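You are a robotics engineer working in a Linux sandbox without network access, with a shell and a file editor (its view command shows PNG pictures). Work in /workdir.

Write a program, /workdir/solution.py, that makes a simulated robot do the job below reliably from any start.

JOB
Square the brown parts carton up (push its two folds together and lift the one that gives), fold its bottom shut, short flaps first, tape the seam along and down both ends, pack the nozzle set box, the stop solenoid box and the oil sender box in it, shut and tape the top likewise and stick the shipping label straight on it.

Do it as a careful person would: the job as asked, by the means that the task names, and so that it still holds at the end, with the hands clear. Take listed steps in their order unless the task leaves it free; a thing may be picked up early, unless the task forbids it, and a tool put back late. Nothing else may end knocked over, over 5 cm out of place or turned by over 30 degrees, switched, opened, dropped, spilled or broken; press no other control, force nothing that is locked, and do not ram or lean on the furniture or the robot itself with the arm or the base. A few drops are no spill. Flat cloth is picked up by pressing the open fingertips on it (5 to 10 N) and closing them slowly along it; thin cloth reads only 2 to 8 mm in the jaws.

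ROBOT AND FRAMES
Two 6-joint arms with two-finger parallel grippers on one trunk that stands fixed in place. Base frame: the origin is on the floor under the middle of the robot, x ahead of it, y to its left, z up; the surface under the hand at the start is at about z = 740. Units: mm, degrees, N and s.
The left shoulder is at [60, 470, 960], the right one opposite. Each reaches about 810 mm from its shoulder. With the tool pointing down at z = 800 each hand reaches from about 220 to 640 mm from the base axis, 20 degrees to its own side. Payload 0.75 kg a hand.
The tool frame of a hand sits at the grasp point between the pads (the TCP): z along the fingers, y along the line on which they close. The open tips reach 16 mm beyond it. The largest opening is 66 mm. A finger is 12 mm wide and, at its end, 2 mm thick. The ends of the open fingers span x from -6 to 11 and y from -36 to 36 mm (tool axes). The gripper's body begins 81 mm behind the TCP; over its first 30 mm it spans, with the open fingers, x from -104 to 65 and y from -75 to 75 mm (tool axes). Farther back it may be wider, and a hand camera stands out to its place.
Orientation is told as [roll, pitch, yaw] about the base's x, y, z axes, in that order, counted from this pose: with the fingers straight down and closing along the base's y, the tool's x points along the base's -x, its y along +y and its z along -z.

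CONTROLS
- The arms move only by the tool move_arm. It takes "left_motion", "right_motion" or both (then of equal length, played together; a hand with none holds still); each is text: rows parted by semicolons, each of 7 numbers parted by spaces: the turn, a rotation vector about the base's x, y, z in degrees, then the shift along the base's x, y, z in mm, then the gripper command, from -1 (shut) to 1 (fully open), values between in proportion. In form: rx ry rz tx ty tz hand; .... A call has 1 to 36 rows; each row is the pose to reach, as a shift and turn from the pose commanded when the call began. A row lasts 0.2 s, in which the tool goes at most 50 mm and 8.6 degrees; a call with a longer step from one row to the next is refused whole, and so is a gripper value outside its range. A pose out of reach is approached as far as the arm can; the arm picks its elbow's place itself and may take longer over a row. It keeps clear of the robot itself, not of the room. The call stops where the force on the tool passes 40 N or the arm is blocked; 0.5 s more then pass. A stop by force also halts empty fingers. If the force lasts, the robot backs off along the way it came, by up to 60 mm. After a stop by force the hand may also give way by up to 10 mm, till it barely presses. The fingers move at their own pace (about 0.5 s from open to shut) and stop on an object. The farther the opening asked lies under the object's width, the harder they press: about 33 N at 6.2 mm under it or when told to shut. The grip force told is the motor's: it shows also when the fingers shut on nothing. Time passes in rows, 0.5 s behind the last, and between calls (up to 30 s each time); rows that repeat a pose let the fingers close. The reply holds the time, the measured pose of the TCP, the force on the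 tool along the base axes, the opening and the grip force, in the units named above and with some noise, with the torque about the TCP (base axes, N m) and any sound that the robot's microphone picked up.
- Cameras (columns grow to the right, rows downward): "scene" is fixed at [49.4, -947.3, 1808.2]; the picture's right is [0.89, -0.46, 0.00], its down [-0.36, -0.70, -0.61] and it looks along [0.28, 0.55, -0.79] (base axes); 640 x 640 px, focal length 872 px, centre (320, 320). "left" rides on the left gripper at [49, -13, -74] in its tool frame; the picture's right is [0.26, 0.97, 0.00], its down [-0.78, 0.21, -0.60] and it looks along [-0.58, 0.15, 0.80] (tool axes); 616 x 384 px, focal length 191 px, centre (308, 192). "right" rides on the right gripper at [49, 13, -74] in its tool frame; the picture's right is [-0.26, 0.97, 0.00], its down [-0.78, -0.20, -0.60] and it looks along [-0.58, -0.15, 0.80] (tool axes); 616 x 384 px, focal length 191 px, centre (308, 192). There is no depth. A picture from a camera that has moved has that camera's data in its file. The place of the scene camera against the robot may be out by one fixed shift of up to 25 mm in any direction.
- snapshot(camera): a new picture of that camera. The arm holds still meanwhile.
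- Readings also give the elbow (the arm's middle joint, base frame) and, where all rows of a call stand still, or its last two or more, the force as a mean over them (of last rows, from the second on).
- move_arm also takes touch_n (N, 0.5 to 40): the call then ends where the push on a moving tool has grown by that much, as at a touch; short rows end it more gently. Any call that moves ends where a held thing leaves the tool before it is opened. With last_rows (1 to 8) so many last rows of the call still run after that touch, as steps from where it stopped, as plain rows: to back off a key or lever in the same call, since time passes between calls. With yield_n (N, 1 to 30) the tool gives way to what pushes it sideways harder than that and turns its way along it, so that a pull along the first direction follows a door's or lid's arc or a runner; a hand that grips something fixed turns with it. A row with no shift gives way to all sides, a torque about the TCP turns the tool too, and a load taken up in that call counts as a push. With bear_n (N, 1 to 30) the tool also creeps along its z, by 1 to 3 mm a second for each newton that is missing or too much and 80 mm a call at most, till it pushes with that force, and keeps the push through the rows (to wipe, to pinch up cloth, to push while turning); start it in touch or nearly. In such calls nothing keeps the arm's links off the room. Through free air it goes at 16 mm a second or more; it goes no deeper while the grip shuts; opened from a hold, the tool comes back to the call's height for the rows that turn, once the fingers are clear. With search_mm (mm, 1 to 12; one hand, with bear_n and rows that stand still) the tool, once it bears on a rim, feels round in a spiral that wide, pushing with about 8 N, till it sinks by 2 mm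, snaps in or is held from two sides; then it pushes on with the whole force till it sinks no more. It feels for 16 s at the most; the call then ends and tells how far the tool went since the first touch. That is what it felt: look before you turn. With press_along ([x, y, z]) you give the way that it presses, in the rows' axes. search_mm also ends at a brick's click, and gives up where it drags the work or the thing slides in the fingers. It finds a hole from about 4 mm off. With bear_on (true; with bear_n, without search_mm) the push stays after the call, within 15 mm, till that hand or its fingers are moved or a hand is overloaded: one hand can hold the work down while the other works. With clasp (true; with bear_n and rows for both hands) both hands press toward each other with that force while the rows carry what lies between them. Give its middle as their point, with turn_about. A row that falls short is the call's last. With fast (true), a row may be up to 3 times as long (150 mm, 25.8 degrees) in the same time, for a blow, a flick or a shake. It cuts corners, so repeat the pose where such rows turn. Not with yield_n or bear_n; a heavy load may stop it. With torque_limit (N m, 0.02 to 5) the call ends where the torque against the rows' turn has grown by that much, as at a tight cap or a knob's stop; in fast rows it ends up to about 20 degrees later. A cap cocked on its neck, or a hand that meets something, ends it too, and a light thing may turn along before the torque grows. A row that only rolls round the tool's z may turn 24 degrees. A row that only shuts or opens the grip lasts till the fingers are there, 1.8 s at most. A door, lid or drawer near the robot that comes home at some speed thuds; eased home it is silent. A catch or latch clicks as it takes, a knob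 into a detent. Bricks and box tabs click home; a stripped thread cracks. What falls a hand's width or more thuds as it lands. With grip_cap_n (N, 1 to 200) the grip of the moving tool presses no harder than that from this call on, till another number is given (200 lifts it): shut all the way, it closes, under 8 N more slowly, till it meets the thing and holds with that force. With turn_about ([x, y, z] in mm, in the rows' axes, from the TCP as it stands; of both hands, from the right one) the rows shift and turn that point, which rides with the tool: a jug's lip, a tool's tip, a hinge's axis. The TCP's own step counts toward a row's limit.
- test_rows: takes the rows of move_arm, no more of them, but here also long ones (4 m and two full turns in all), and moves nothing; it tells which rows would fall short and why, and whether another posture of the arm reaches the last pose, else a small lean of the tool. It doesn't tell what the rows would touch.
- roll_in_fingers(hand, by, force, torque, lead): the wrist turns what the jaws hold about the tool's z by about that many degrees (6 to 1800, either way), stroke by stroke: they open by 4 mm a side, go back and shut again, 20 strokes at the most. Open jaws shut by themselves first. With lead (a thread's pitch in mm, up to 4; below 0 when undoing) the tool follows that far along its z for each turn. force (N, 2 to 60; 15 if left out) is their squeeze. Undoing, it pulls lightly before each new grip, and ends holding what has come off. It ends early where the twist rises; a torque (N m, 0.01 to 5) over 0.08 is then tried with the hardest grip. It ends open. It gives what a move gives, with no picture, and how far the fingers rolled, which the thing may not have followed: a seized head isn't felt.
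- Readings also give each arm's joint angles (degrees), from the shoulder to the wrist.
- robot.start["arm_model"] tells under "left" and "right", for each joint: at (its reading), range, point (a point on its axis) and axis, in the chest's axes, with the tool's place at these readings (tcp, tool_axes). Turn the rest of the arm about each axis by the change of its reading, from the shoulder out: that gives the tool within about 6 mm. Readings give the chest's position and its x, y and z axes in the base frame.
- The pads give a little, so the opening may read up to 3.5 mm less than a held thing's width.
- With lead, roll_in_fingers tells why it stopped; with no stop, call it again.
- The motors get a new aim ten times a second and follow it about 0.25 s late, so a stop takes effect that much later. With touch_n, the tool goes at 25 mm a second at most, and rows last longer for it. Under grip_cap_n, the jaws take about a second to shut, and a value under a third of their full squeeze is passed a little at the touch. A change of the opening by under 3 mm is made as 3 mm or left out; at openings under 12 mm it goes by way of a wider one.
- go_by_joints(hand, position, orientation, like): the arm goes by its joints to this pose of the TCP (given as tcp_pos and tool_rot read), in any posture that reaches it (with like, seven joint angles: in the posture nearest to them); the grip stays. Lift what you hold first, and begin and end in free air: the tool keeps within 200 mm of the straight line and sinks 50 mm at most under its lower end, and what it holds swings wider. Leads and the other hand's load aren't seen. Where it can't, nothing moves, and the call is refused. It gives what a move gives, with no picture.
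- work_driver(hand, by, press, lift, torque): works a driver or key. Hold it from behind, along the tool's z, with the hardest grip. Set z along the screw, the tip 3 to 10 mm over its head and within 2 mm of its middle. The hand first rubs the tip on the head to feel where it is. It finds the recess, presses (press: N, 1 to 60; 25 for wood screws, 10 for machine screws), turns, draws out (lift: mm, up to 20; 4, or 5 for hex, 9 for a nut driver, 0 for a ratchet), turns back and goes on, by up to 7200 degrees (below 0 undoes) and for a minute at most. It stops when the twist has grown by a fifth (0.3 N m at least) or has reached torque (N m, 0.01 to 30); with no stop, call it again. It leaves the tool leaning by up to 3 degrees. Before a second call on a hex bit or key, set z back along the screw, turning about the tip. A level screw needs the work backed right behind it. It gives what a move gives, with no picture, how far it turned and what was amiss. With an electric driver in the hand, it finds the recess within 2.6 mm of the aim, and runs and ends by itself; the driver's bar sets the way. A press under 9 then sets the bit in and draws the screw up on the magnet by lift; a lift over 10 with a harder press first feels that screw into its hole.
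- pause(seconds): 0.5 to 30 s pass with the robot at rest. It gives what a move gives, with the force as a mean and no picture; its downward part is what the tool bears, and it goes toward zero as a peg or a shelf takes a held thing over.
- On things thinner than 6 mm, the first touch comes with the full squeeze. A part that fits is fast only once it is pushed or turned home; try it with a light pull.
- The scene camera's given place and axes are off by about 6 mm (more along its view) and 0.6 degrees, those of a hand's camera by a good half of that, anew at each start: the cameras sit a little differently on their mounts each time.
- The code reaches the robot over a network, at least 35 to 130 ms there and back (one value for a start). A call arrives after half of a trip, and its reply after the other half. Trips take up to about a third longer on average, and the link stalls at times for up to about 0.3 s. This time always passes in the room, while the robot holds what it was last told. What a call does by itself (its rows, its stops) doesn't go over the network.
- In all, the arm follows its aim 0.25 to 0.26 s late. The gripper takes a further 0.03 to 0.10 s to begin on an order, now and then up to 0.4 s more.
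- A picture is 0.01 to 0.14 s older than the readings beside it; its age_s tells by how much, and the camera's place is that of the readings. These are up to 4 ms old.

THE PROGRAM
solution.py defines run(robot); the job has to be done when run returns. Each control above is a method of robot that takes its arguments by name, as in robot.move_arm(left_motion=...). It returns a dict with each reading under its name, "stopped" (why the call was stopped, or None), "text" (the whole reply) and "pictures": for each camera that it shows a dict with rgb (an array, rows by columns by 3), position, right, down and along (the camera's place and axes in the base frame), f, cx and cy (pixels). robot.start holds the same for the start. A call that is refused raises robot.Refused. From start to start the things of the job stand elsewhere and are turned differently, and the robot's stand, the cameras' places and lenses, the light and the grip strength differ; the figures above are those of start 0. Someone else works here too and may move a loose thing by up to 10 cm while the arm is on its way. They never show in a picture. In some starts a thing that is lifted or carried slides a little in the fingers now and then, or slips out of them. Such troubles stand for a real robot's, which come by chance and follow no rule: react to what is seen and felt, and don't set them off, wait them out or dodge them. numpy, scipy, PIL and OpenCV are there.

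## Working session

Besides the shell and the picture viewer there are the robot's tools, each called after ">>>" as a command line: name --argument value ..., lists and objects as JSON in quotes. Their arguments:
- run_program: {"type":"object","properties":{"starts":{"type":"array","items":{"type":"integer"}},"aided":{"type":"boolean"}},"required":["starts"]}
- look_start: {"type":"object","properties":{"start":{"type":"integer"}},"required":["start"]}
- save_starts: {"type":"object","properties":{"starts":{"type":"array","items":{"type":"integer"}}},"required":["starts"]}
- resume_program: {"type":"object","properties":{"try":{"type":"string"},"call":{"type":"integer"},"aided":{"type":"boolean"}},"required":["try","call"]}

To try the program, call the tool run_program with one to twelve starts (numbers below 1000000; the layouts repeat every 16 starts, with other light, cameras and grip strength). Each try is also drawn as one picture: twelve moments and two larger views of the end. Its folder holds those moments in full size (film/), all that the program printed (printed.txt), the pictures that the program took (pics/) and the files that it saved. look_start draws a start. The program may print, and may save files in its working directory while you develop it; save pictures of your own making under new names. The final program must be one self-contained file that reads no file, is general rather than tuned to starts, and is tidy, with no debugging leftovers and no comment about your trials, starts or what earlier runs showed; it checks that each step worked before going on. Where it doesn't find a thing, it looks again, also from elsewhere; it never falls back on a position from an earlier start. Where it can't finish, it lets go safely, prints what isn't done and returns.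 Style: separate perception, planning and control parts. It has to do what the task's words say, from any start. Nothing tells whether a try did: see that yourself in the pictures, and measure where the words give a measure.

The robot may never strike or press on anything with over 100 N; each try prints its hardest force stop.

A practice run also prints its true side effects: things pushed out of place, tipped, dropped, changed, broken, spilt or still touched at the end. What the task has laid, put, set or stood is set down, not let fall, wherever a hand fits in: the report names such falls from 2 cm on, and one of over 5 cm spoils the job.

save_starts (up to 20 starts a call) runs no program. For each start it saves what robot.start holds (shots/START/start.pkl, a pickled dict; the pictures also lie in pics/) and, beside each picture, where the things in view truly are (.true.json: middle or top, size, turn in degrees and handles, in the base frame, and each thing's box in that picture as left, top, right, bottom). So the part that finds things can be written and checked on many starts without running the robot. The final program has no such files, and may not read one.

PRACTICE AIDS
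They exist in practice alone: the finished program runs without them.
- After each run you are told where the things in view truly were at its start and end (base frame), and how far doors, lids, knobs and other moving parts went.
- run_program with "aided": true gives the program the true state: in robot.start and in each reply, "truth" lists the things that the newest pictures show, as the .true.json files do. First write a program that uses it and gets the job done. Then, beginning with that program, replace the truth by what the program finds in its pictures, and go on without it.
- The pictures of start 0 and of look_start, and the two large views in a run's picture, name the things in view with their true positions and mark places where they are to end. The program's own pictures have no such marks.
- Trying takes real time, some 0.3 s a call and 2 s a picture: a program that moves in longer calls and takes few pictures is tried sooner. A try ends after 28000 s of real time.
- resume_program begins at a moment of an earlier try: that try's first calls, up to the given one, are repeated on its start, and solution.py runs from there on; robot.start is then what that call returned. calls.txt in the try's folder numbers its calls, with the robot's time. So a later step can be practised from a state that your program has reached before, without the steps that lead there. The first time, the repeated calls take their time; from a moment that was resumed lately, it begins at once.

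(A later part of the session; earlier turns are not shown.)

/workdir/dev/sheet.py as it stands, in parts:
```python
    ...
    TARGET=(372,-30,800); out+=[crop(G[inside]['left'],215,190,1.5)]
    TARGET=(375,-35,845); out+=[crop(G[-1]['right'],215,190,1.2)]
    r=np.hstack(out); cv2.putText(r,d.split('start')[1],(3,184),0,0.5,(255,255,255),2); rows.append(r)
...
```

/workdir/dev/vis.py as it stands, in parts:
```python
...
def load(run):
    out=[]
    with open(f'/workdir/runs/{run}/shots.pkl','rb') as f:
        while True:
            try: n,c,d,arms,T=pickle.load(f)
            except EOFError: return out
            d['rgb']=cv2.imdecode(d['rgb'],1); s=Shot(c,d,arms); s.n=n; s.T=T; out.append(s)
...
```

View /tmp/m.png

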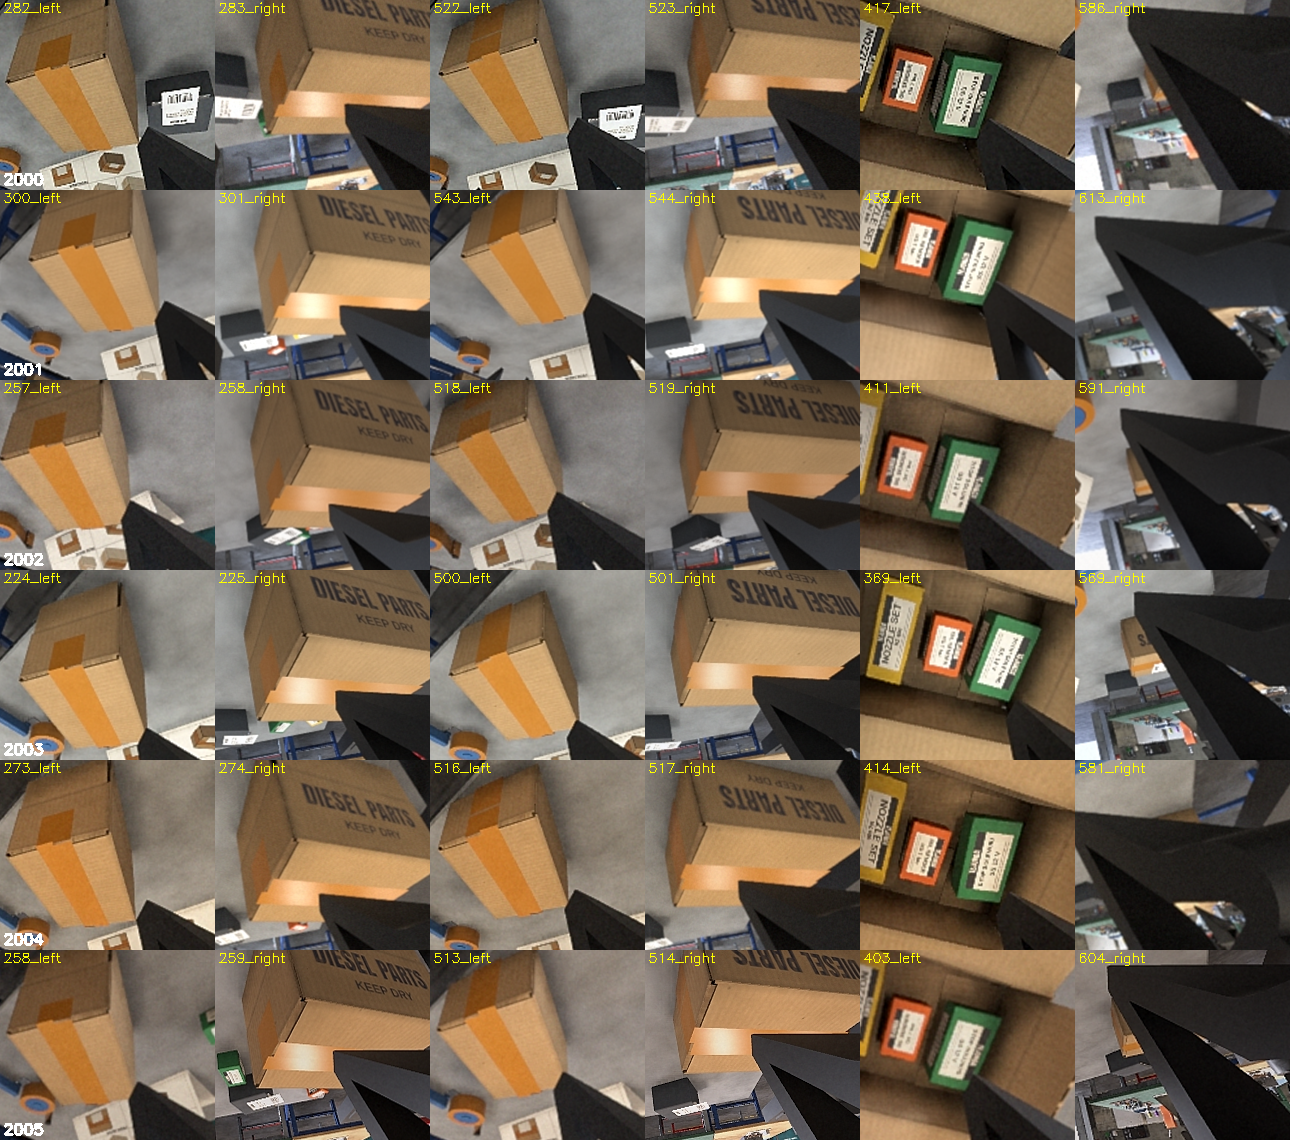

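>>> run_program --starts '[2006,2007,2008,2009,2010,2011]'

```text
start 2006: the program ran to its end; ended at 934 s after 559 calls; force stops 0; side effects: none; picture: runs/185_start2006/film.png
truly, at the start (base frame, mm): brown parts carton middle [398.0, -123.0, 742.0], turned -105.0 degrees; nozzle set box middle [276.0, 141.0, 756.0], turned 88.0 degrees; brown parts carton inside top [355.0, -111.0, 813.0], turned -105.0 degrees; stop solenoid box middle [433.0, 67.0, 762.0], turned 175.0 degrees; oil sender box middle [361.0, 153.0, 760.0], turned -84.0 degrees; shipping label middle [472.0, 214.0, 815.0], turned -125.0 degrees; brown parts carton left wall middle [405.0, -94.0, 748.0], turned to 2.0 degrees (shut 90.0, open 0.0); brown parts carton back wall middle [361.0, -258.0, 751.0], turned to 178.0 degrees (shut 90.0, open 0.0); brown parts carton front bottom flap middle [314.0, -101.0, 742.0], turned to 0.0 degrees (shut 90.0, open 0.0); brown parts carton left bottom flap middle [326.0, -72.0, 748.0], turned to 0.0 degrees (shut 90.0, open 0.0); brown parts carton front top flap middle [481.0, -145.0, 742.0], turned to 0.0 degrees (shut 90.0, open 0.0); brown parts carton left top flap middle [485.0, -115.0, 748.0], turned to 0.0 degrees (shut 90.0, open 0.0); brown parts carton back bottom flap middle [278.0, -236.0, 751.0], turned to 0.0 degrees (shut 90.0, open 0.0); brown parts carton back top flap middle [445.0, -280.0, 751.0], turned to 0.0 degrees (shut 90.0, open 0.0); leaflet middle [718.0, -91.0, 873.0], turned -96.0 degrees; label feeder middle [500.0, 195.0, 777.0], turned -125.0 degrees
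truly, at the end (base frame, mm): brown parts carton middle [382.0, 2.0, 792.0], turned -21.0 degrees; shipping label middle [372.0, -34.0, 845.0], turned -112.0 degrees; blue tape gun middle [469.0, -509.0, 769.0], turned -22.0 degrees; label feeder middle [500.0, 195.0, 777.0], turned -125.0 degrees; brown parts carton back top flap middle [347.0, -100.0, 843.0], turned to 90.0 degrees (shut 90.0, open 0.0); brown parts carton back wall middle [334.0, -133.0, 792.0], turned to 91.7 degrees (shut 90.0, open 0.0); brown parts carton right top flap middle [420.0, -90.0, 839.0], turned to 90.0 degrees (shut 90.0, open 0.0); brown parts carton front top flap middle [370.0, -31.0, 843.0], turned to 90.4 degrees (shut 90.0, open 0.0); brown parts carton right wall middle [453.0, -102.0, 792.0], turned to 88.3 degrees (shut 90.0, open 0.0)
truly, parts that move: brown parts carton left wall turns from 90 (shut) to 0 (open) degrees: 2 at the start, 2 to 135 on the way, 88.3 at the end; brown parts carton back wall turns from 90 (shut) to 0 (open) degrees: 178 at the start, 45 to 178 on the way, 91.7 at the end; brown parts carton front bottom flap turns from 90 (shut) to 0 (open) degrees: 0 at the start, 0 to 90.5 on the way, 90.1 at the end; brown parts carton left bottom flap turns from 90 (shut) to 0 (open) degrees: 0 at the start, 0 to 172 on the way, 89.7 at the end; brown parts carton front top flap turns from 90 (shut) to 0 (open) degrees: 0 at the start, -115.5 to 90.9 on the way, 90.4 at the end; brown parts carton left top flap turns from 90 (shut) to 0 (open) degrees: 0 at the start, 0 to 133.3 on the way, 90 at the end; brown parts carton back bottom flap turns from 90 (shut) to 0 (open) degrees: 0 at the start, 0 to 90.4 on the way, 90 at the end; brown parts carton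 back top flap turns from 90 (shut) to 0 (open) degrees: 0 at the start, -116 to 90.4 on the way, 90 at the end
The carton is packed, taped and labelled.

start 2007: the program ran to its end; ended at 948 s after 582 calls; force stops 0; side effects: none; picture: runs/185_start2007/film.png
truly, at the start (base frame, mm): brown parts carton middle [354.0, -90.0, 742.0], turned -110.0 degrees; nozzle set box middle [349.0, 327.0, 756.0], turned -24.0 degrees; brown parts carton inside top [312.0, -75.0, 813.0], turned -110.0 degrees; stop solenoid box middle [309.0, 153.0, 762.0], turned -165.0 degrees; oil sender box middle [450.0, 103.0, 760.0], turned -131.0 degrees; shipping label middle [478.0, 259.0, 815.0], turned -107.0 degrees; label feeder middle [510.0, 249.0, 777.0], turned -107.0 degrees; brown parts carton left wall middle [365.0, -62.0, 748.0], turned to 2.0 degrees (shut 90.0, open 0.0); brown parts carton left bottom flap middle [287.0, -34.0, 748.0], turned to 0.0 degrees (shut 90.0, open 0.0); brown parts carton front bottom flap middle [273.0, -61.0, 742.0], turned to 0.0 degrees (shut 90.0, open 0.0); brown parts carton back wall middle [307.0, -222.0, 751.0], turned to 178.0 degrees (shut 90.0, open 0.0); brown parts carton left top flap middle [442.0, -89.0, 748.0], turned to 0.0 degrees (shut 90.0, open 0.0); brown parts carton front top flap middle [436.0, -119.0, 742.0], turned to 0.0 degrees (shut 90.0, open 0.0); brown parts carton back bottom flap middle [226.0, -193.0, 751.0], turned to 0.0 degrees (shut 90.0, open 0.0); brown parts carton back top flap middle [389.0, -251.0, 751.0], turned to 0.0 degrees (shut 90.0, open 0.0); brown parts carton right wall middle [297.0, -250.0, 744.0], turned to 2.0 degrees (shut 90.0, open 0.0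)
truly, at the end (base frame, mm): brown parts carton middle [380.0, 1.0, 792.0], turned -21.0 degrees; shipping label middle [372.0, -32.0, 845.0], turned -112.0 degrees; blue tape gun middle [450.0, -389.0, 769.0], turned 20.0 degrees; label feeder middle [510.0, 249.0, 777.0], turned -106.0 degrees; brown parts carton back top flap middle [347.0, -102.0, 843.0], turned to 90.0 degrees (shut 90.0, open 0.0); brown parts carton back wall middle [334.0, -136.0, 792.0], turned to 92.6 degrees (shut 90.0, open 0.0); brown parts carton right top flap middle [418.0, -93.0, 839.0], turned to 90.0 degrees (shut 90.0, open 0.0); brown parts carton left top flap middle [296.0, -42.0, 839.0], turned to 90.0 degrees (shut 90.0, open 0.0); brown parts carton right wall middle [452.0, -104.0, 792.0], turned to 87.4 degrees (shut 90.0, open 0.0); brown parts carton front top flap middle [367.0, -33.0, 843.0], turned to 90.3 degrees (shut 90.0, open 0.0); brown parts carton left wall middle [262.0, -31.0, 792.0], turned to 87.4 degrees (shut 90.0, open 0.0)
truly, parts that move: brown parts carton left wall turns from 90 (shut) to 0 (open) degrees: 2 at the start, 2 to 135 on the way, 87.4 at the end; brown parts carton left bottom flap turns from 90 (shut) to 0 (open) degrees: 0 at the start, 0 to 172 on the way, 89.7 at the end; brown parts carton front bottom flap turns from 90 (shut) to 0 (open) degrees: 0 at the start, 0 to 90.6 on the way, 90.1 at the end; brown parts carton back wall turns from 90 (shut) to 0 (open) degrees: 178 at the start, 45 to 178 on the way, 92.6 at the end; brown parts carton left top flap turns from 90 (shut) to 0 (open) degrees: 0 at the start, 0 to 132.3 on the way, 90 at the end; brown parts carton front top flap turns from 90 (shut) to 0 (open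) degrees: 0 at the start, -113.3 to 90.7 on the way, 90.3 at the end; brown parts carton back bottom flap turns from 90 (shut) to 0 (open) degrees: 0 at the start, 0 to 90.6 on the way, 90 at the end; brown parts carton back top flap turns from 90 (shut) to 0 (open) degrees: 0 at the start, -114.7 to 90.3 on the way, 90 at the end
The carton is packed, taped and labelled.

start 2008: the program ran to its end; ended at 941 s after 538 calls; force stops 0; side effects: none; picture: runs/185_start2008/film.png
truly, at the start (base frame, mm): brown parts carton middle [405.0, -137.0, 742.0], turned -68.0 degrees; nozzle set box middle [410.0, 57.0, 756.0], turned 6.0 degrees; brown parts carton inside top [363.0, -153.0, 813.0], turned -68.0 degrees; stop solenoid box middle [544.0, 20.0, 762.0], turned -85.0 degrees; oil sender box middle [438.0, 201.0, 760.0], turned -141.0 degrees; shipping label middle [554.0, 155.0, 815.0], turned -80.0 degrees; brown parts carton back wall middle [457.0, -266.0, 751.0], turned to 178.0 degrees (shut 90.0, open 0.0); brown parts carton back bottom flap middle [377.0, -299.0, 751.0], turned to 0.0 degrees (shut 90.0, open 0.0); brown parts carton back top flap middle [537.0, -234.0, 751.0], turned to 0.0 degrees (shut 90.0, open 0.0); brown parts carton front bottom flap middle [324.0, -169.0, 742.0], turned to 0.0 degrees (shut 90.0, open 0.0); brown parts carton left wall middle [393.0, -109.0, 748.0], turned to 2.0 degrees (shut 90.0, open 0.0); brown parts carton left bottom flap middle [317.0, -140.0, 748.0], turned to 0.0 degrees (shut 90.0, open 0.0); brown parts carton front top flap middle [485.0, -104.0, 742.0], turned to 0.0 degrees (shut 90.0, open 0.0); blue tape gun middle [458.0, -514.0, 769.0], turned 10.0 degrees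; brown parts carton left top flap middle [470.0, -78.0, 748.0], turned to 0.0 degrees (shut 90.0, open 0.0); leaflet middle [787.0, -248.0, 873.0], turned -91.0 degrees
truly, at the end (base frame, mm): brown parts carton middle [381.0, 1.0, 792.0], turned -20.0 degrees; shipping label middle [368.0, -33.0, 845.0], turned -111.0 degrees; blue tape gun middle [483.0, -508.0, 769.0], turned 8.0 degrees; brown parts carton back top flap middle [349.0, -102.0, 843.0], turned to 90.0 degrees (shut 90.0, open 0.0); brown parts carton back wall middle [337.0, -136.0, 792.0], turned to 92.3 degrees (shut 90.0, open 0.0); brown parts carton right top flap middle [421.0, -91.0, 839.0], turned to 90.0 degrees (shut 90.0, open 0.0); brown parts carton left top flap middle [298.0, -43.0, 839.0], turned to 90.0 degrees (shut 90.0, open 0.0); brown parts carton front top flap middle [369.0, -33.0, 843.0], turned to 90.3 degrees (shut 90.0, open 0.0); brown parts carton right wall middle [455.0, -103.0, 792.0], turned to 87.7 degrees (shut 90.0, open 0.0); label feeder middle [585.0, 161.0, 777.0], turned -81.0 degrees; brown parts carton left wall middle [264.0, -32.0, 792.0], turned to 87.7 degrees (shut 90.0, open 0.0)
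truly, parts that move: brown parts carton back wall turns from 90 (shut) to 0 (open) degrees: 178 at the start, 45 to 178 on the way, 92.3 at the end; brown parts carton back bottom flap turns from 90 (shut) to 0 (open) degrees: 0 at the start, 0 to 90.5 on the way, 90 at the end; brown parts carton back top flap turns from 90 (shut) to 0 (open) degrees: 0 at the start, -112.9 to 90.4 on the way, 90 at the end; brown parts carton front bottom flap turns from 90 (shut) to 0 (open) degrees: 0 at the start, 0 to 90.5 on the way, 90.1 at the end; brown parts carton left wall turns from 90 (shut) to 0 (open) degrees: 2 at the start, 2 to 135 on the way, 87.7 at the end; brown parts carton left bottom flap turns from 90 (shut) to 0 (open) degrees: 0 at the start, 0 to 172 on the way, 89.7 at the end; brown parts carton front top flap turns from 90 (shut) to 0 (open) degrees: 0 at the start, -112.8 to 90.5 on the way, 90.3 at the end; brown parts carton left top flap turns from 90 (shut) to 0 (open) degrees: 0 at the start, 0 to 126.7 on the way, 90 at the end
The carton is packed, taped and labelled.

start 2009: the program ran to its end; ended at 971 s after 571 calls; force stops 0; side effects: none; picture: runs/185_start2009/film.png
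truly, at the start (base frame, mm): brown parts carton middle [313.0, -139.0, 742.0], turned -71.0 degrees; nozzle set box middle [322.0, 168.0, 756.0], turned -15.0 degrees; brown parts carton inside top [271.0, -153.0, 813.0], turned -71.0 degrees; stop solenoid box middle [381.0, 261.0, 762.0], turned -81.0 degrees; oil sender box middle [416.0, 75.0, 760.0], turned -97.0 degrees; shipping label middle [530.0, 179.0, 815.0], turned -70.0 degrees; brown parts carton back wall middle [359.0, -271.0, 751.0], turned to 178.0 degrees (shut 90.0, open 0.0); brown parts carton back top flap middle [440.0, -243.0, 751.0], turned to 0.0 degrees (shut 90.0, open 0.0); label feeder middle [561.0, 190.0, 777.0], turned -70.0 degrees; brown parts carton front top flap middle [395.0, -111.0, 742.0], turned to 0.0 degrees (shut 90.0, open 0.0); brown parts carton left wall middle [303.0, -111.0, 748.0], turned to 2.0 degrees (shut 90.0, open 0.0); brown parts carton left top flap middle [381.0, -84.0, 748.0], turned to 0.0 degrees (shut 90.0, open 0.0); brown parts carton back bottom flap middle [277.0, -299.0, 751.0], turned to 0.0 degrees (shut 90.0, open 0.0); brown parts carton front bottom flap middle [232.0, -167.0, 742.0], turned to 0.0 degrees (shut 90.0, open 0.0); brown parts carton left bottom flap middle [225.0, -137.0, 748.0], turned to 0.0 degrees (shut 90.0, open 0.0); blue tape gun middle [473.0, -486.0, 769.0], turned -13.0 degrees
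truly, at the end (base frame, mm): brown parts carton middle [387.0, 0.0, 792.0], turned -21.0 degrees; shipping label middle [378.0, -34.0, 845.0], turned -111.0 degrees; blue tape gun middle [493.0, -485.0, 769.0], turned -16.0 degrees; brown parts carton back top flap middle [353.0, -103.0, 843.0], turned to 89.9 degrees (shut 90.0, open 0.0); brown parts carton back wall middle [340.0, -136.0, 792.0], turned to 92.4 degrees (shut 90.0, open 0.0); brown parts carton right top flap middle [425.0, -93.0, 839.0], turned to 90.0 degrees (shut 90.0, open 0.0); label feeder middle [561.0, 190.0, 777.0], turned -70.0 degrees; brown parts carton left top flap middle [303.0, -43.0, 839.0], turned to 90.0 degrees (shut 90.0, open 0.0); brown parts carton right wall middle [459.0, -105.0, 792.0], turned to 87.6 degrees (shut 90.0, open 0.0); brown parts carton front top flap middle [374.0, -33.0, 843.0], turned to 90.3 degrees (shut 90.0, open 0.0); brown parts carton left wall middle [269.0, -31.0, 792.0], turned to 87.6 degrees (shut 90.0, open 0.0)
truly, parts that move: brown parts carton back wall turns from 90 (shut) to 0 (open) degrees: 178 at the start, 45 to 178 on the way, 92.4 at the end; brown parts carton back top flap turns from 90 (shut) to 0 (open) degrees: 0 at the start, -119.5 to 90.3 on the way, 89.9 at the end; brown parts carton front top flap turns from 90 (shut) to 0 (open) degrees: 0 at the start, -113.6 to 90.6 on the way, 90.3 at the end; brown parts carton left wall turns from 90 (shut) to 0 (open) degrees: 2 at the start, 2 to 135 on the way, 87.6 at the end; brown parts carton left top flap turns from 90 (shut) to 0 (open) degrees: 0 at the start, 0 to 130.6 on the way, 90 at the end; brown parts carton back bottom flap turns from 90 (shut) to 0 (open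) degrees: 0 at the start, 0 to 90.4 on the way, 90 at the end; brown parts carton front bottom flap turns from 90 (shut) to 0 (open) degrees: 0 at the start, 0 to 90.5 on the way, 90 at the end; brown parts carton left bottom flap turns from 90 (shut) to 0 (open) degrees: 0 at the start, 0 to 172 on the way, 89.7 at the end
The carton is packed, taped and labelled.

start 2010: the program ran to its end; ended at 935 s after 562 calls; force stops 0; side effects: none; picture: runs/185_start2010/film.png
truly, at the start (base frame, mm): brown parts carton middle [415.0, -198.0, 742.0], turned -91.0 degrees; brown parts carton inside top [370.0, -197.0, 813.0], turned -91.0 degrees; stop solenoid box middle [366.0, 9.0, 762.0], turned 155.0 degrees; oil sender box middle [564.0, -2.0, 760.0], turned 101.0 degrees; shipping label middle [488.0, 113.0, 815.0], turned -56.0 degrees; brown parts carton back wall middle [412.0, -338.0, 751.0], turned to 178.0 degrees (shut 90.0, open 0.0); brown parts carton back top flap middle [498.0, -339.0, 751.0], turned to 0.0 degrees (shut 90.0, open 0.0); brown parts carton back bottom flap middle [326.0, -336.0, 751.0], turned to 0.0 degrees (shut 90.0, open 0.0); brown parts carton left wall middle [415.0, -168.0, 748.0], turned to 2.0 degrees (shut 90.0, open 0.0); brown parts carton front top flap middle [501.0, -199.0, 742.0], turned to 0.0 degrees (shut 90.0, open 0.0); brown parts carton left top flap middle [498.0, -169.0, 748.0], turned to 0.0 degrees (shut 90.0, open 0.0); brown parts carton front bottom flap middle [328.0, -196.0, 742.0], turned to 0.0 degrees (shut 90.0, open 0.0); brown parts carton left bottom flap middle [333.0, -166.0, 748.0], turned to 0.0 degrees (shut 90.0, open 0.0); blue tape gun middle [429.0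, -536.0, 769.0], turned -2.0 degrees; leaflet middle [762.0, -343.0, 873.0], turned -93.0 degrees
truly, at the end (base frame, mm): brown parts carton middle [383.0, 2.0, 792.0], turned -20.0 degrees; shipping label middle [488.0, 113.0, 815.0], turned -56.0 degrees; brown parts carton back top flap middle [352.0, -101.0, 843.0], turned to 90.1 degrees (shut 90.0, open 0.0); brown parts carton back wall middle [339.0, -135.0, 792.0], turned to 92.5 degrees (shut 90.0, open 0.0); brown parts carton right top flap middle [423.0, -90.0, 839.0], turned to 90.0 degrees (shut 90.0, open 0.0); label feeder middle [516.0, 132.0, 777.0], turned -56.0 degrees; brown parts carton left top flap middle [300.0, -42.0, 839.0], turned to 90.0 degrees (shut 90.0, open 0.0); brown parts carton right wall middle [457.0, -101.0, 792.0], turned to 87.5 degrees (shut 90.0, open 0.0); blue tape gun middle [563.0, -245.0, 767.0], turned -11.0 degrees; brown parts carton front top flap middle [371.0, -31.0, 843.0], turned to 90.3 degrees (shut 90.0, open 0.0); brown parts carton left wall middle [266.0, -31.0, 792.0], turned to 87.5 degrees (shut 90.0, open 0.0)
truly, parts that move: brown parts carton back wall turns from 90 (shut) to 0 (open) degrees: 178 at the start, 45 to 178 on the way, 92.5 at the end; brown parts carton back top flap turns from 90 (shut) to 0 (open) degrees: 0 at the start, -118.2 to 90.3 on the way, 90.1 at the end; brown parts carton back bottom flap turns from 90 (shut) to 0 (open) degrees: 0 at the start, 0 to 90.5 on the way, 90 at the end; brown parts carton left wall turns from 90 (shut) to 0 (open) degrees: 2 at the start, 2 to 135 on the way, 87.5 at the end; brown parts carton front top flap turns from 90 (shut) to 0 (open) degrees: 0 at the start, -111.6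 to 90.7 on the way, 90.3 at the end; brown parts carton left top flap turns from 90 (shut) to 0 (open) degrees: 0 at the start, 0 to 132.9 on the way, 90 at the end; brown parts carton front bottom flap turns from 90 (shut) to 0 (open) degrees: 0 at the start, 0 to 90.5 on the way, 90 at the end; brown parts carton left bottom flap turns from 90 (shut) to 0 (open) degrees: 0 at the start, 0 to 172 on the way, 89.7 at the end
Stopped: the tape gun is nowhere to be seen. Not done: tape the top; stick the label on; put the tape gun back.

start 2011: the program ran to its end; ended at 944 s after 585 calls; force stops 0; side effects: none; picture: runs/185_start2011/film.png
truly, at the start (base frame, mm): nozzle set box middle [367.0, 68.0, 756.0], turned 111.0 degrees; brown parts carton inside top [350.0, -166.0, 813.0], turned -96.0 degrees; stop solenoid box middle [570.0, -69.0, 762.0], turned -95.0 degrees; oil sender box middle [401.0, 187.0, 760.0], turned -180.0 degrees; shipping label middle [493.0, 115.0, 815.0], turned -82.0 degrees; brown parts carton back top flap middle [466.0, -319.0, 751.0], turned to 0.0 degrees (shut 90.0, open 0.0); brown parts carton back wall middle [380.0, -309.0, 751.0], turned to 178.0 degrees (shut 90.0, open 0.0); brown parts carton right wall middle [377.0, -340.0, 744.0], turned to 2.0 degrees (shut 90.0, open 0.0); brown parts carton back bottom flap middle [294.0, -300.0, 751.0], turned to 0.0 degrees (shut 90.0, open 0.0); brown parts carton right bottom flap middle [295.0, -331.0, 744.0], turned to -0.0 degrees (shut 90.0, open 0.0); brown parts carton front top flap middle [481.0, -180.0, 742.0], turned to 0.0 degrees (shut 90.0, open 0.0); leaflet middle [751.0, -375.0, 873.0], turned -98.0 degrees; brown parts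 carton left top flap middle [480.0, -149.0, 748.0], turned to 0.0 degrees (shut 90.0, open 0.0); brown parts carton left wall middle [398.0, -140.0, 748.0], turned to 2.0 degrees (shut 90.0, open 0.0); blue tape gun middle [409.0, -612.0, 769.0], turned 0.0 degrees; brown parts carton front bottom flap middle [309.0, -161.0, 742.0], turned to 0.0 degrees (shut 90.0, open 0.0)
truly, at the end (base frame, mm): shipping label middle [372.0, -33.0, 845.0], turned -108.0 degrees; brown parts carton back top flap middle [352.0, -102.0, 843.0], turned to 90.0 degrees (shut 90.0, open 0.0); brown parts carton back wall middle [340.0, -136.0, 792.0], turned to 92.3 degrees (shut 90.0, open 0.0); blue tape gun middle [419.0, -617.0, 769.0], turned -2.0 degrees; brown parts carton right top flap middle [423.0, -91.0, 839.0], turned to 90.0 degrees (shut 90.0, open 0.0); brown parts carton left top flap middle [299.0, -44.0, 839.0], turned to 90.0 degrees (shut 90.0, open 0.0); label feeder middle [526.0, 120.0, 777.0], turned -82.0 degrees; brown parts carton right wall middle [457.0, -101.0, 792.0], turned to 87.7 degrees (shut 90.0, open 0.0); brown parts carton front top flap middle [370.0, -32.0, 843.0], turned to 90.3 degrees (shut 90.0, open 0.0); brown parts carton left wall middle [265.0, -34.0, 792.0], turned to 87.7 degrees (shut 90.0, open 0.0)
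truly, parts that move: brown parts carton back top flap turns from 90 (shut) to 0 (open) degrees: 0 at the start, -114.6 to 90.3 on the way, 90 at the end; brown parts carton back wall turns from 90 (shut) to 0 (open) degrees: 178 at the start, 45 to 178 on the way, 92.3 at the end; brown parts carton right wall turns from 90 (shut) to 0 (open) degrees: 2 at the start, 2 to 91.8 on the way, 87.7 at the end; brown parts carton back bottom flap turns from 90 (shut) to 0 (open) degrees: 0 at the start, 0 to 90.5 on the way, 90 at the end; brown parts carton right bottom flap turns from 90 (shut) to 0 (open) degrees: -0 at the start, -0 to 172 on the way, 89.7 at the end; brown parts carton front top flap turns from 90 (shut) to 0 (open) degrees: 0 at the start, -111.4 to 90.4 on the way, 90.3 at the end; brown parts carton left top flap turns from 90 (shut) to 0 (open) degrees: 0 at the start, 0 to 125.7 on the way, 90 at the end; brown parts carton left wall turns from 90 (shut) to 0 (open) degrees: 2 at the start, 2 to 135 on the way, 87.7 at the end
The carton is packed, taped and labelled.
```

View /workdir/runs/185_start2010/film.png

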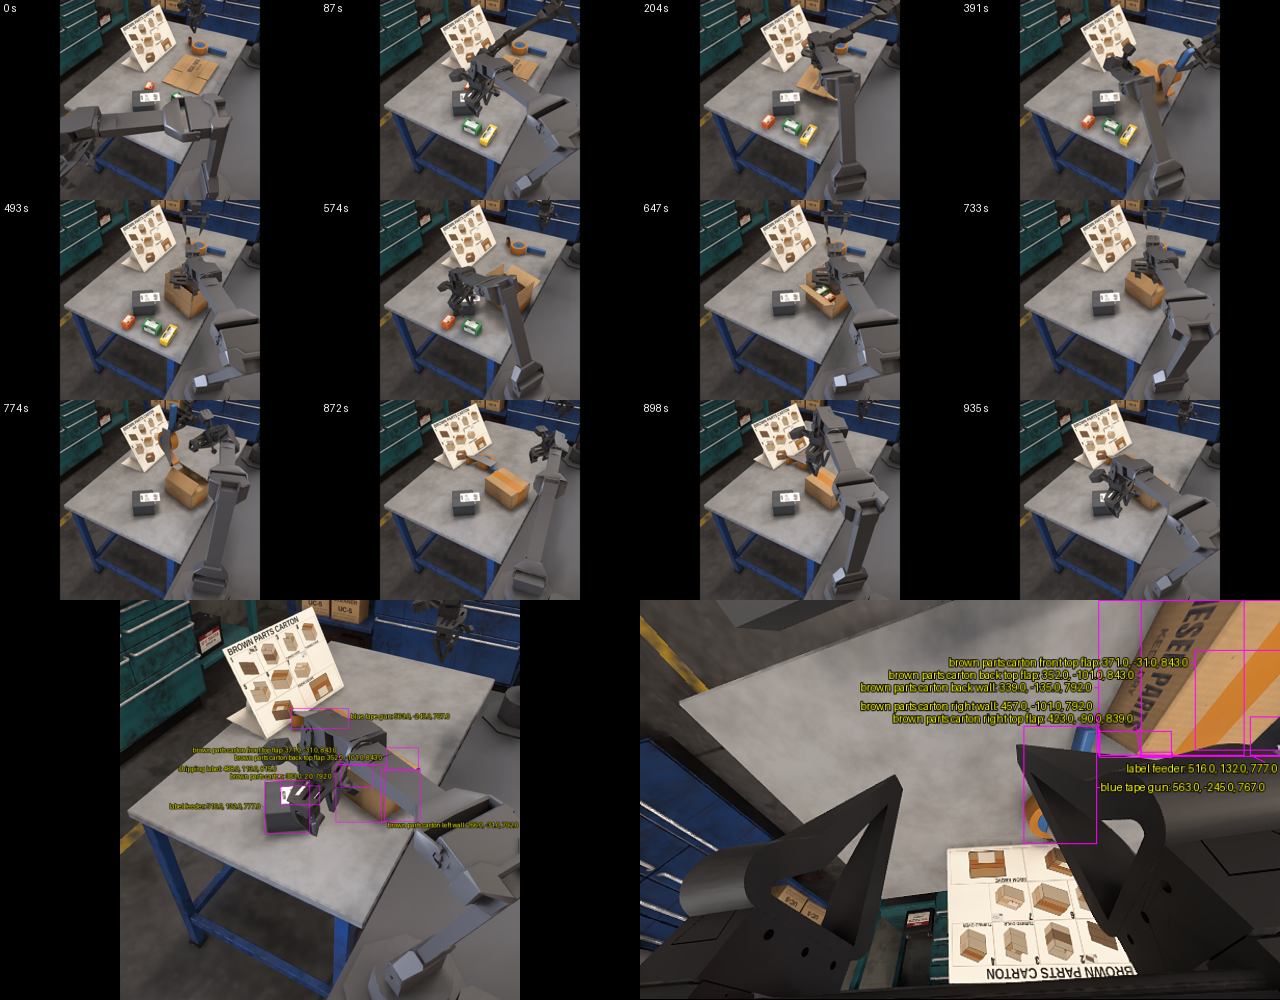

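```bash
cd /workdir && sed -i "s/crop(G\[-1\]\['right'\],215,190,1.2)/crop(G[-1]['left'],215,190,1.2)/" dev/sheet.py && python dev/sheet.py runs/185_start20{06,07,08,09,11}; ls runs/185_start2010/pics/*.png | sed 's/.*\///; s/.png//' | tr '\n' ' ' | tail -c 1500; sed -n 325,400p src/job.py
```

```text
runs/185_start2006 tapings 2 ['201_left.png', '480_left.png']
runs/185_start2007 tapings 2 ['209_left.png', '463_left.png']
runs/185_start2008 tapings 2 ['205_left.png', '446_left.png']
runs/185_start2009 tapings 2 ['225_left.png', '485_left.png']
runs/185_start2011 tapings 2 ['217_left.png', '492_left.png']
0_scene 088_left 089_right 090_scene 094_left 095_scene 113_left 114_right 115_scene 118_left 119_right 120_scene 130_left 131_right 132_scene 135_left 136_right 137_scene 156_left 157_right 158_scene 175_left 176_right 177_scene 189_left 190_right 191_scene 200_left 201_right 202_scene 204_left 205_right 206_scene 209_right 210_scene 221_left 222_scene 228_left 229_scene 274_left 275_right 276_scene 278_left 279_right 280_scene 283_left 284_right 285_scene 302_left 303_right 304_scene 318_left 319_right 320_scene 328_left 329_right 330_scene 332_left 333_right 334_scene 337_left 338_scene 355_left 356_right 357_scene 359_left 360_scene 362_left 363_right 364_scene 367_left 368_scene 386_left 387_right 388_scene 390_left 391_scene 393_left 394_right 395_scene 398_left 399_scene 412_left 413_right 414_scene 416_left 417_scene 428_left 429_right 430_scene 441_left 442_right 443_scene 454_left 455_right 456_scene 458_left 459_right 460_scene 463_right 464_scene 475_left 476_scene 482_left 483_scene 524_left 525_right 526_scene 528_left 529_right 530_scene 532_left 533_right 534_scene 536_left 537_right 538_scene 540_left 541_right 543_left 544_right 546_left 547_right 549_left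 550_right 551_scene 553_left 554_right 556_left 557_right 558_scene 560_left 561_right 563_left 564_right 566_left 567_right 569_left 570_right 571_scene 573_left 574_right 576_left 577_right 578_scene 580_left 581_right 583_left 584_right 586_left 587_right 589_left 590_right 591_scene 593_left 594_right     rig.move(right=[grip(tilt * share, 2, 0) for share in (0.25, 0.5, 0.75, 1)], step=8, swing=4)
    rig.move(right=(None, None, FULL_OPENING), dwell=3)
    rig.move(right=grip(tilt, 60), step=6, free=True)


def move_gun(worker, spot):
    """Sees to it that the gun lies at a spot and the right way up, however it has fallen."""
    for _ in attempts("the tape gun can't be put in its place", 7):
        side, on_edge = worker.locate(GUN, find_gun_any_way)[3:]
        if side > 0 and not on_edge and near(worker.poses[GUN], spot, 30, 22):
            return
        with worker.careful():
            if on_edge:
                tip_gun(worker, side)
            elif side > 0 and is_handy(worker.poses[GUN], worker.room(GUN)):
                grab_gun(worker)
                lay_gun(worker, spot)
            else:
                hang_gun(worker, side)
                lay_hanging_gun(worker, spot)


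def clear_space(worker, space):
    """Also moves the boxes that would be hard to get at once the carton stands beside them."""
    for name in sorted(BOXES, key=lambda name: -worker.poses[name][1]):
        pose, later = worker.poses[name], worker.room(name, worker.packing_place)
        if in_the_way(name, pose, space) or packing_hold(name, pose, later)[1] > 40:
            move_box(worker, name, parking_cost(name, space, later))
    if in_the_way(GUN, worker.poses[GUN], space):
        move_gun(worker, gun_parking(worker.poses[GUN], space))


# ======================================================================================
# The job: squaring the carton up
# ======================================================================================

def slide_flat_carton(worker):
    """Makes room, and slides the flat carton to where both hands can get at its folds."""
    rig, arms, place = worker.rig, worker.rig.arms, squaring_place(worker.poses)
    for attempt in attempts("the flat carton doesn't slide to its place", 8):
        start, tolerance = worker.poses[CARTON], 8 * 1.2 ** attempt
        clear_space(worker, np.vstack([squaring_space(start, place), work_space(worker.taping_place, worker.packing_place)]))
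        if near(start, place, tolerance, tolerance / 2.5):
            return
        ways, end = sliding_stroke(start, place, worker.room(CARTON))
        with worker.careful():
            worker.hop(**{hand: raised(hand, lifted(way[0], 130), 0) for hand, way in ways.items()})
            worker.confirm(CARTON, *ways)
            rig.move(free=True, **{hand: lifted(way[0], 12) for hand, way in ways.items()})
            depths = {hand: rig.press(hand, way[0], -Z, 4) for hand, way in ways.items()}
            rig.move(step=15, dwell=2, **{hand: [lifted(pose, -depths[hand]) for pose in way] for hand, way in ways.items()})
            rig.move(step=5, dwell=1, **{hand: (arms[hand].goal[0] + 0.8 * arms[hand].lag() * (1, 1, 0),) for hand in ways})
            rig.move(step=10, free=True, **{hand: (arms[hand].p + 15 * Z,) for hand in ways})
            worker.poses[CARTON] = end
        worker.locate(CARTON)


def crack_open(worker, carton, height):
    """Pushes the folds together and lifts the one that gives. It only gives to a push right on the creases."""
    move, poses = worker.rig.move, dict(left=fold_stop(carton, -110, 0), right=fold_lifter(carton, 0, -12, 0))
    worker.hop(**{hand: lifted(pose, 70) for hand, pose in poses.items()})
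    worker.confirm(CARTON, *HANDS)
    move(free=True, **{hand: lifted(pose, 10) for hand, pose in poses.items()})
    move(step=4, dwell=1, **{hand: lifted(pose, -5) for hand, pose in poses.items()})
    low, level = (worker.rig.arms[hand].p[2] - pose[0][2] for hand, pose in poses.items())
    level += height
    move(left=fold_stop(carton, -110, low + 1), right=fold_lifter(carton, 0, -10, level), free=True)
    worker.rig.settle(1.0, right=fold_lifter(carton, 0, -4, level))
    move(left=[fold_stop(carton, -93, low), fold_stop(carton, -93, low - 6)], step=4)
    move(right=[fold_lifter(carton, *step, level) for step in ((2, 4), (9, 11), (15, 15), (23, 10), (36, -1))], step=4)
    if -worker.right.lag() @ carton.x > 10 or worker.right.force @ carton.x > 14:
        move(right=[fold_lifter(carton, angle, -2, level) for angle in (25, 12, 2)], step=8)
        raise Mishap("the fold doesn't give")


def take_fold(worker, carton, angle):
```

View /tmp/m.png

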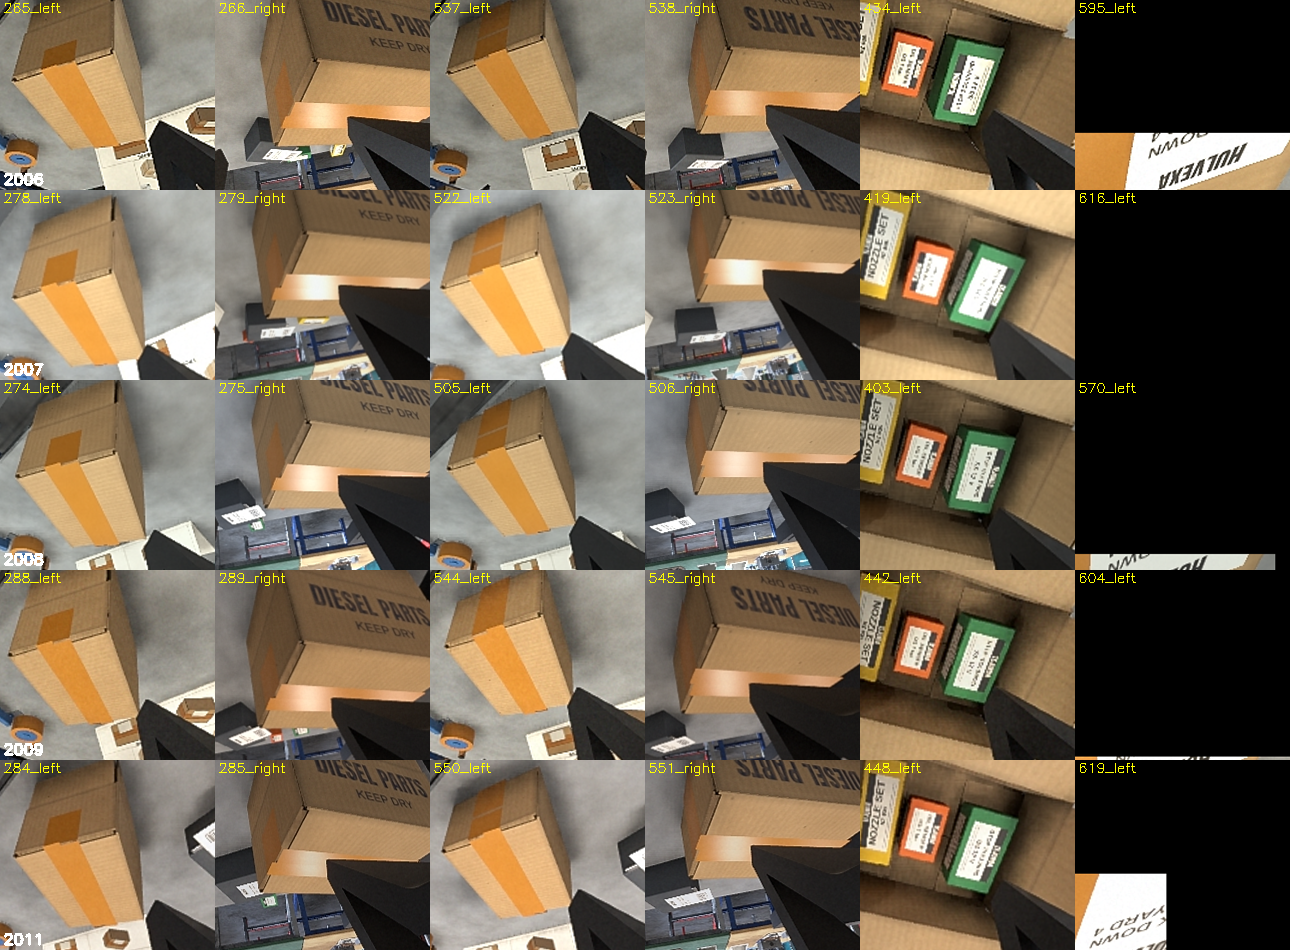

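```bash
cd /workdir && python - <<'EOF'
import cv2,numpy as np,json,glob,os
d='runs/185_start2010/pics/'
T=np.array([563,-245,767.])
outs=[]
for n in '524_left 525_right 526_scene 528_left 529_right 532_left 533_right 536_left 537_right 538_scene 540_left 541_right 543_left 544_right 546_left 547_right 549_left 550_right 553_left 554_right'.split():
    im=cv2.imread(d+n+'.png'); j=json.load(open(d+n+'.json'))
    P=T-j['position']; z=P@j['along']; u=j['cx']+j['f']*(P@j['right'])/z; v=j['cy']+j['f']*(P@j['down'])/z
    sc=min(3,0.6*z/j['f']) if z>0 else 1
    w,h=256,220
    o=cv2.warpAffine(im,np.array([[sc,0,w/2-sc*u],[0,sc,h/2-sc*v]]),(w,h),flags=cv2.INTER_CUBIC)
    cv2.putText(o,n,(3,12),0,0.45,(0,255,255),1); outs.append(o)
cv2.imwrite('/tmp/m.png',np.vstack([np.hstack(outs[i:i+5]) for i in range(0,20,5)]))
EOF
sed -n 440,495p runs/185_start2010/calls.txt | tr '\n' ';'; grep -n "def find_gun" -A28 src/see.py | head -150
```

```text
440 756.3 s move_arm;441 758.9 s move_arm;442 759.0 s snapshot;443 759.1 s snapshot;444 761.1 s move_arm;445 769.0 s move_arm;446 769.8 s move_arm;447 771.0 s move_arm;448 773.4 s move_arm;449 773.5 s snapshot;450 773.6 s snapshot;451 775.4 s move_arm;452 776.2 s move_arm;453 778.0 s move_arm;454 779.8 s move_arm;455 782.0 s move_arm;456 786.4 s move_arm;457 792.6 s move_arm;458 794.9 s move_arm;459 796.9 s move_arm;460 801.0 s move_arm;461 804.0 s move_arm;462 806.8 s move_arm;463 808.2 s move_arm;464 810.0 s move_arm;465 817.3 s move_arm;466 821.3 s move_arm;467 822.9 s move_arm;468 824.7 s move_arm;469 825.9 s move_arm;470 826.9 s move_arm;471 828.3 s move_arm;472 833.5 s move_arm;473 835.4 s move_arm;474 836.8 s move_arm;475 838.1 s move_arm;476 842.4 s move_arm;477 845.0 s move_arm;478 846.7 s move_arm;479 848.7 s move_arm;480 851.3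 s move_arm;481 852.5 s move_arm;482 856.5 s move_arm;483 859.9 s move_arm;484 861.1 s move_arm;485 862.9 s move_arm;486 864.3 s move_arm;487 866.1 s move_arm;488 869.6 s move_arm;489 869.7 s snapshot;490 869.8 s snapshot;491 869.9 s snapshot;492 871.8 s move_arm;493 871.9 s snapshot;494 872.0 s snapshot;495 872.1 s snapshot;338:def find_gun(pictures, area=WORKTOP):
339-    patches = [("blue", GUN_LEVEL, 0.4, (-148, -28), (-28, -7)), ("blue", GUN_LEVEL + 26, 0.3, (14, 60), (-16, 30)),
340-               ("card", GUN_LEVEL + 12, 0.4, (-15, 89), (-45, 59))]
341-    pose, score = scan(pictures, patches, range(0, 360, 8), area)
342-    return sure(Fit(gun_model, pose, (30, 30, 15), pictures)) if score > 0.45 else None
343-
344-
345-def find_upturned_gun(pictures, area=WORKTOP):
346-    patches = [("blue", GUN_LEVEL, 0.5, (-148, -50), (7, 28)), ("card", GUN_LEVEL, 0.5, (0, 80), (-58, -30))]
347-    pose, score = scan(pictures, patches, range(0, 360, 8), area)
348-    return sure(Fit(upturned_gun_model, pose, (30, 30, 15), pictures), 0.55) if score > 0.45 else None
349-
350-
351:def find_gun_any_way(pictures, area=WORKTOP):
352-    """The gun's pose, its side (lying, 1 for the right way up and -1 for upside down), and whether it stands on edge."""
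353-    for side, finder in ((1, find_gun), (-1, find_upturned_gun)):
354-        pose = finder(pictures, area)
355-        if pose is not None:
356-            return vec(*pose, side, False)
357-    return find_gun_on_edge(pictures, area)
358-
359-
360:def find_gun_on_edge(pictures, area):
361-    patches = [("blue", TABLE + 35, 0.5, (-170, -70), (-12, 12)), ("card", TABLE + 80, 0.5, (-40, 40), (-20, 20))]
362-    pose, score = scan(pictures, patches, range(0, 360, 8), area)
363-    fits = {(side, slope): Fit(gun_on_edge_model(side), vec(*pose, slope), (30, 30, 15, 10), pictures)
364-            for side, slope in ((1, 7), (-1, 20), (-1, 0))}
365-    side, slope = max(fits, key=lambda key: sum(fits[key].matched))
366-    found = sure(fits[side, slope], 0.5, 8) if score > 0.4 else None
367-    return None if found is None else vec(*found[:3], side, True)
368-
369-
370-def find_label(pictures, area=WORKTOP):
371-    """The label on its feeder, which faces the robot's side of the table."""
372-    patches = [("white", LABEL_LEVEL, 1.0, (-50, 50), (-31, 31))]
373-    patches += [("white", LABEL_LEVEL, -0.33, xs, ys)
374-                for xs, ys in (((-15, 88), (35, 56)), ((-15, 88), (-56, -35)), ((55, 88), (-35, 35)))]
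375-    pose, score = scan(pictures, patches, range(-80, 81, 10), area)
376-    return sure(Fit(label_model(LABEL_LEVEL), pose, (15, 15, 10), pictures), 0.45) if score > 0.35 else None
377-
378-
379-def find_tube(pictures, guesses):
380-    """The opened carton that lies on the table: its pose and the angle to which it is open."""
381-    start = search(lying_carton, guesses, (30, 30, 12, 14), pictures)
382-    return sure(Fit(lying_carton, start, (15, 15, 8, 10), pictures))
383-
384-
385-def find_standing_carton(pictures, top, guesses):
386-    """Its place, its heading and the angles of the four upper flaps."""
387-    model = standing_carton(top)
388-    start = search(model, guesses, (25, 25, 12, 15, 15, 15, 15), pictures)
```

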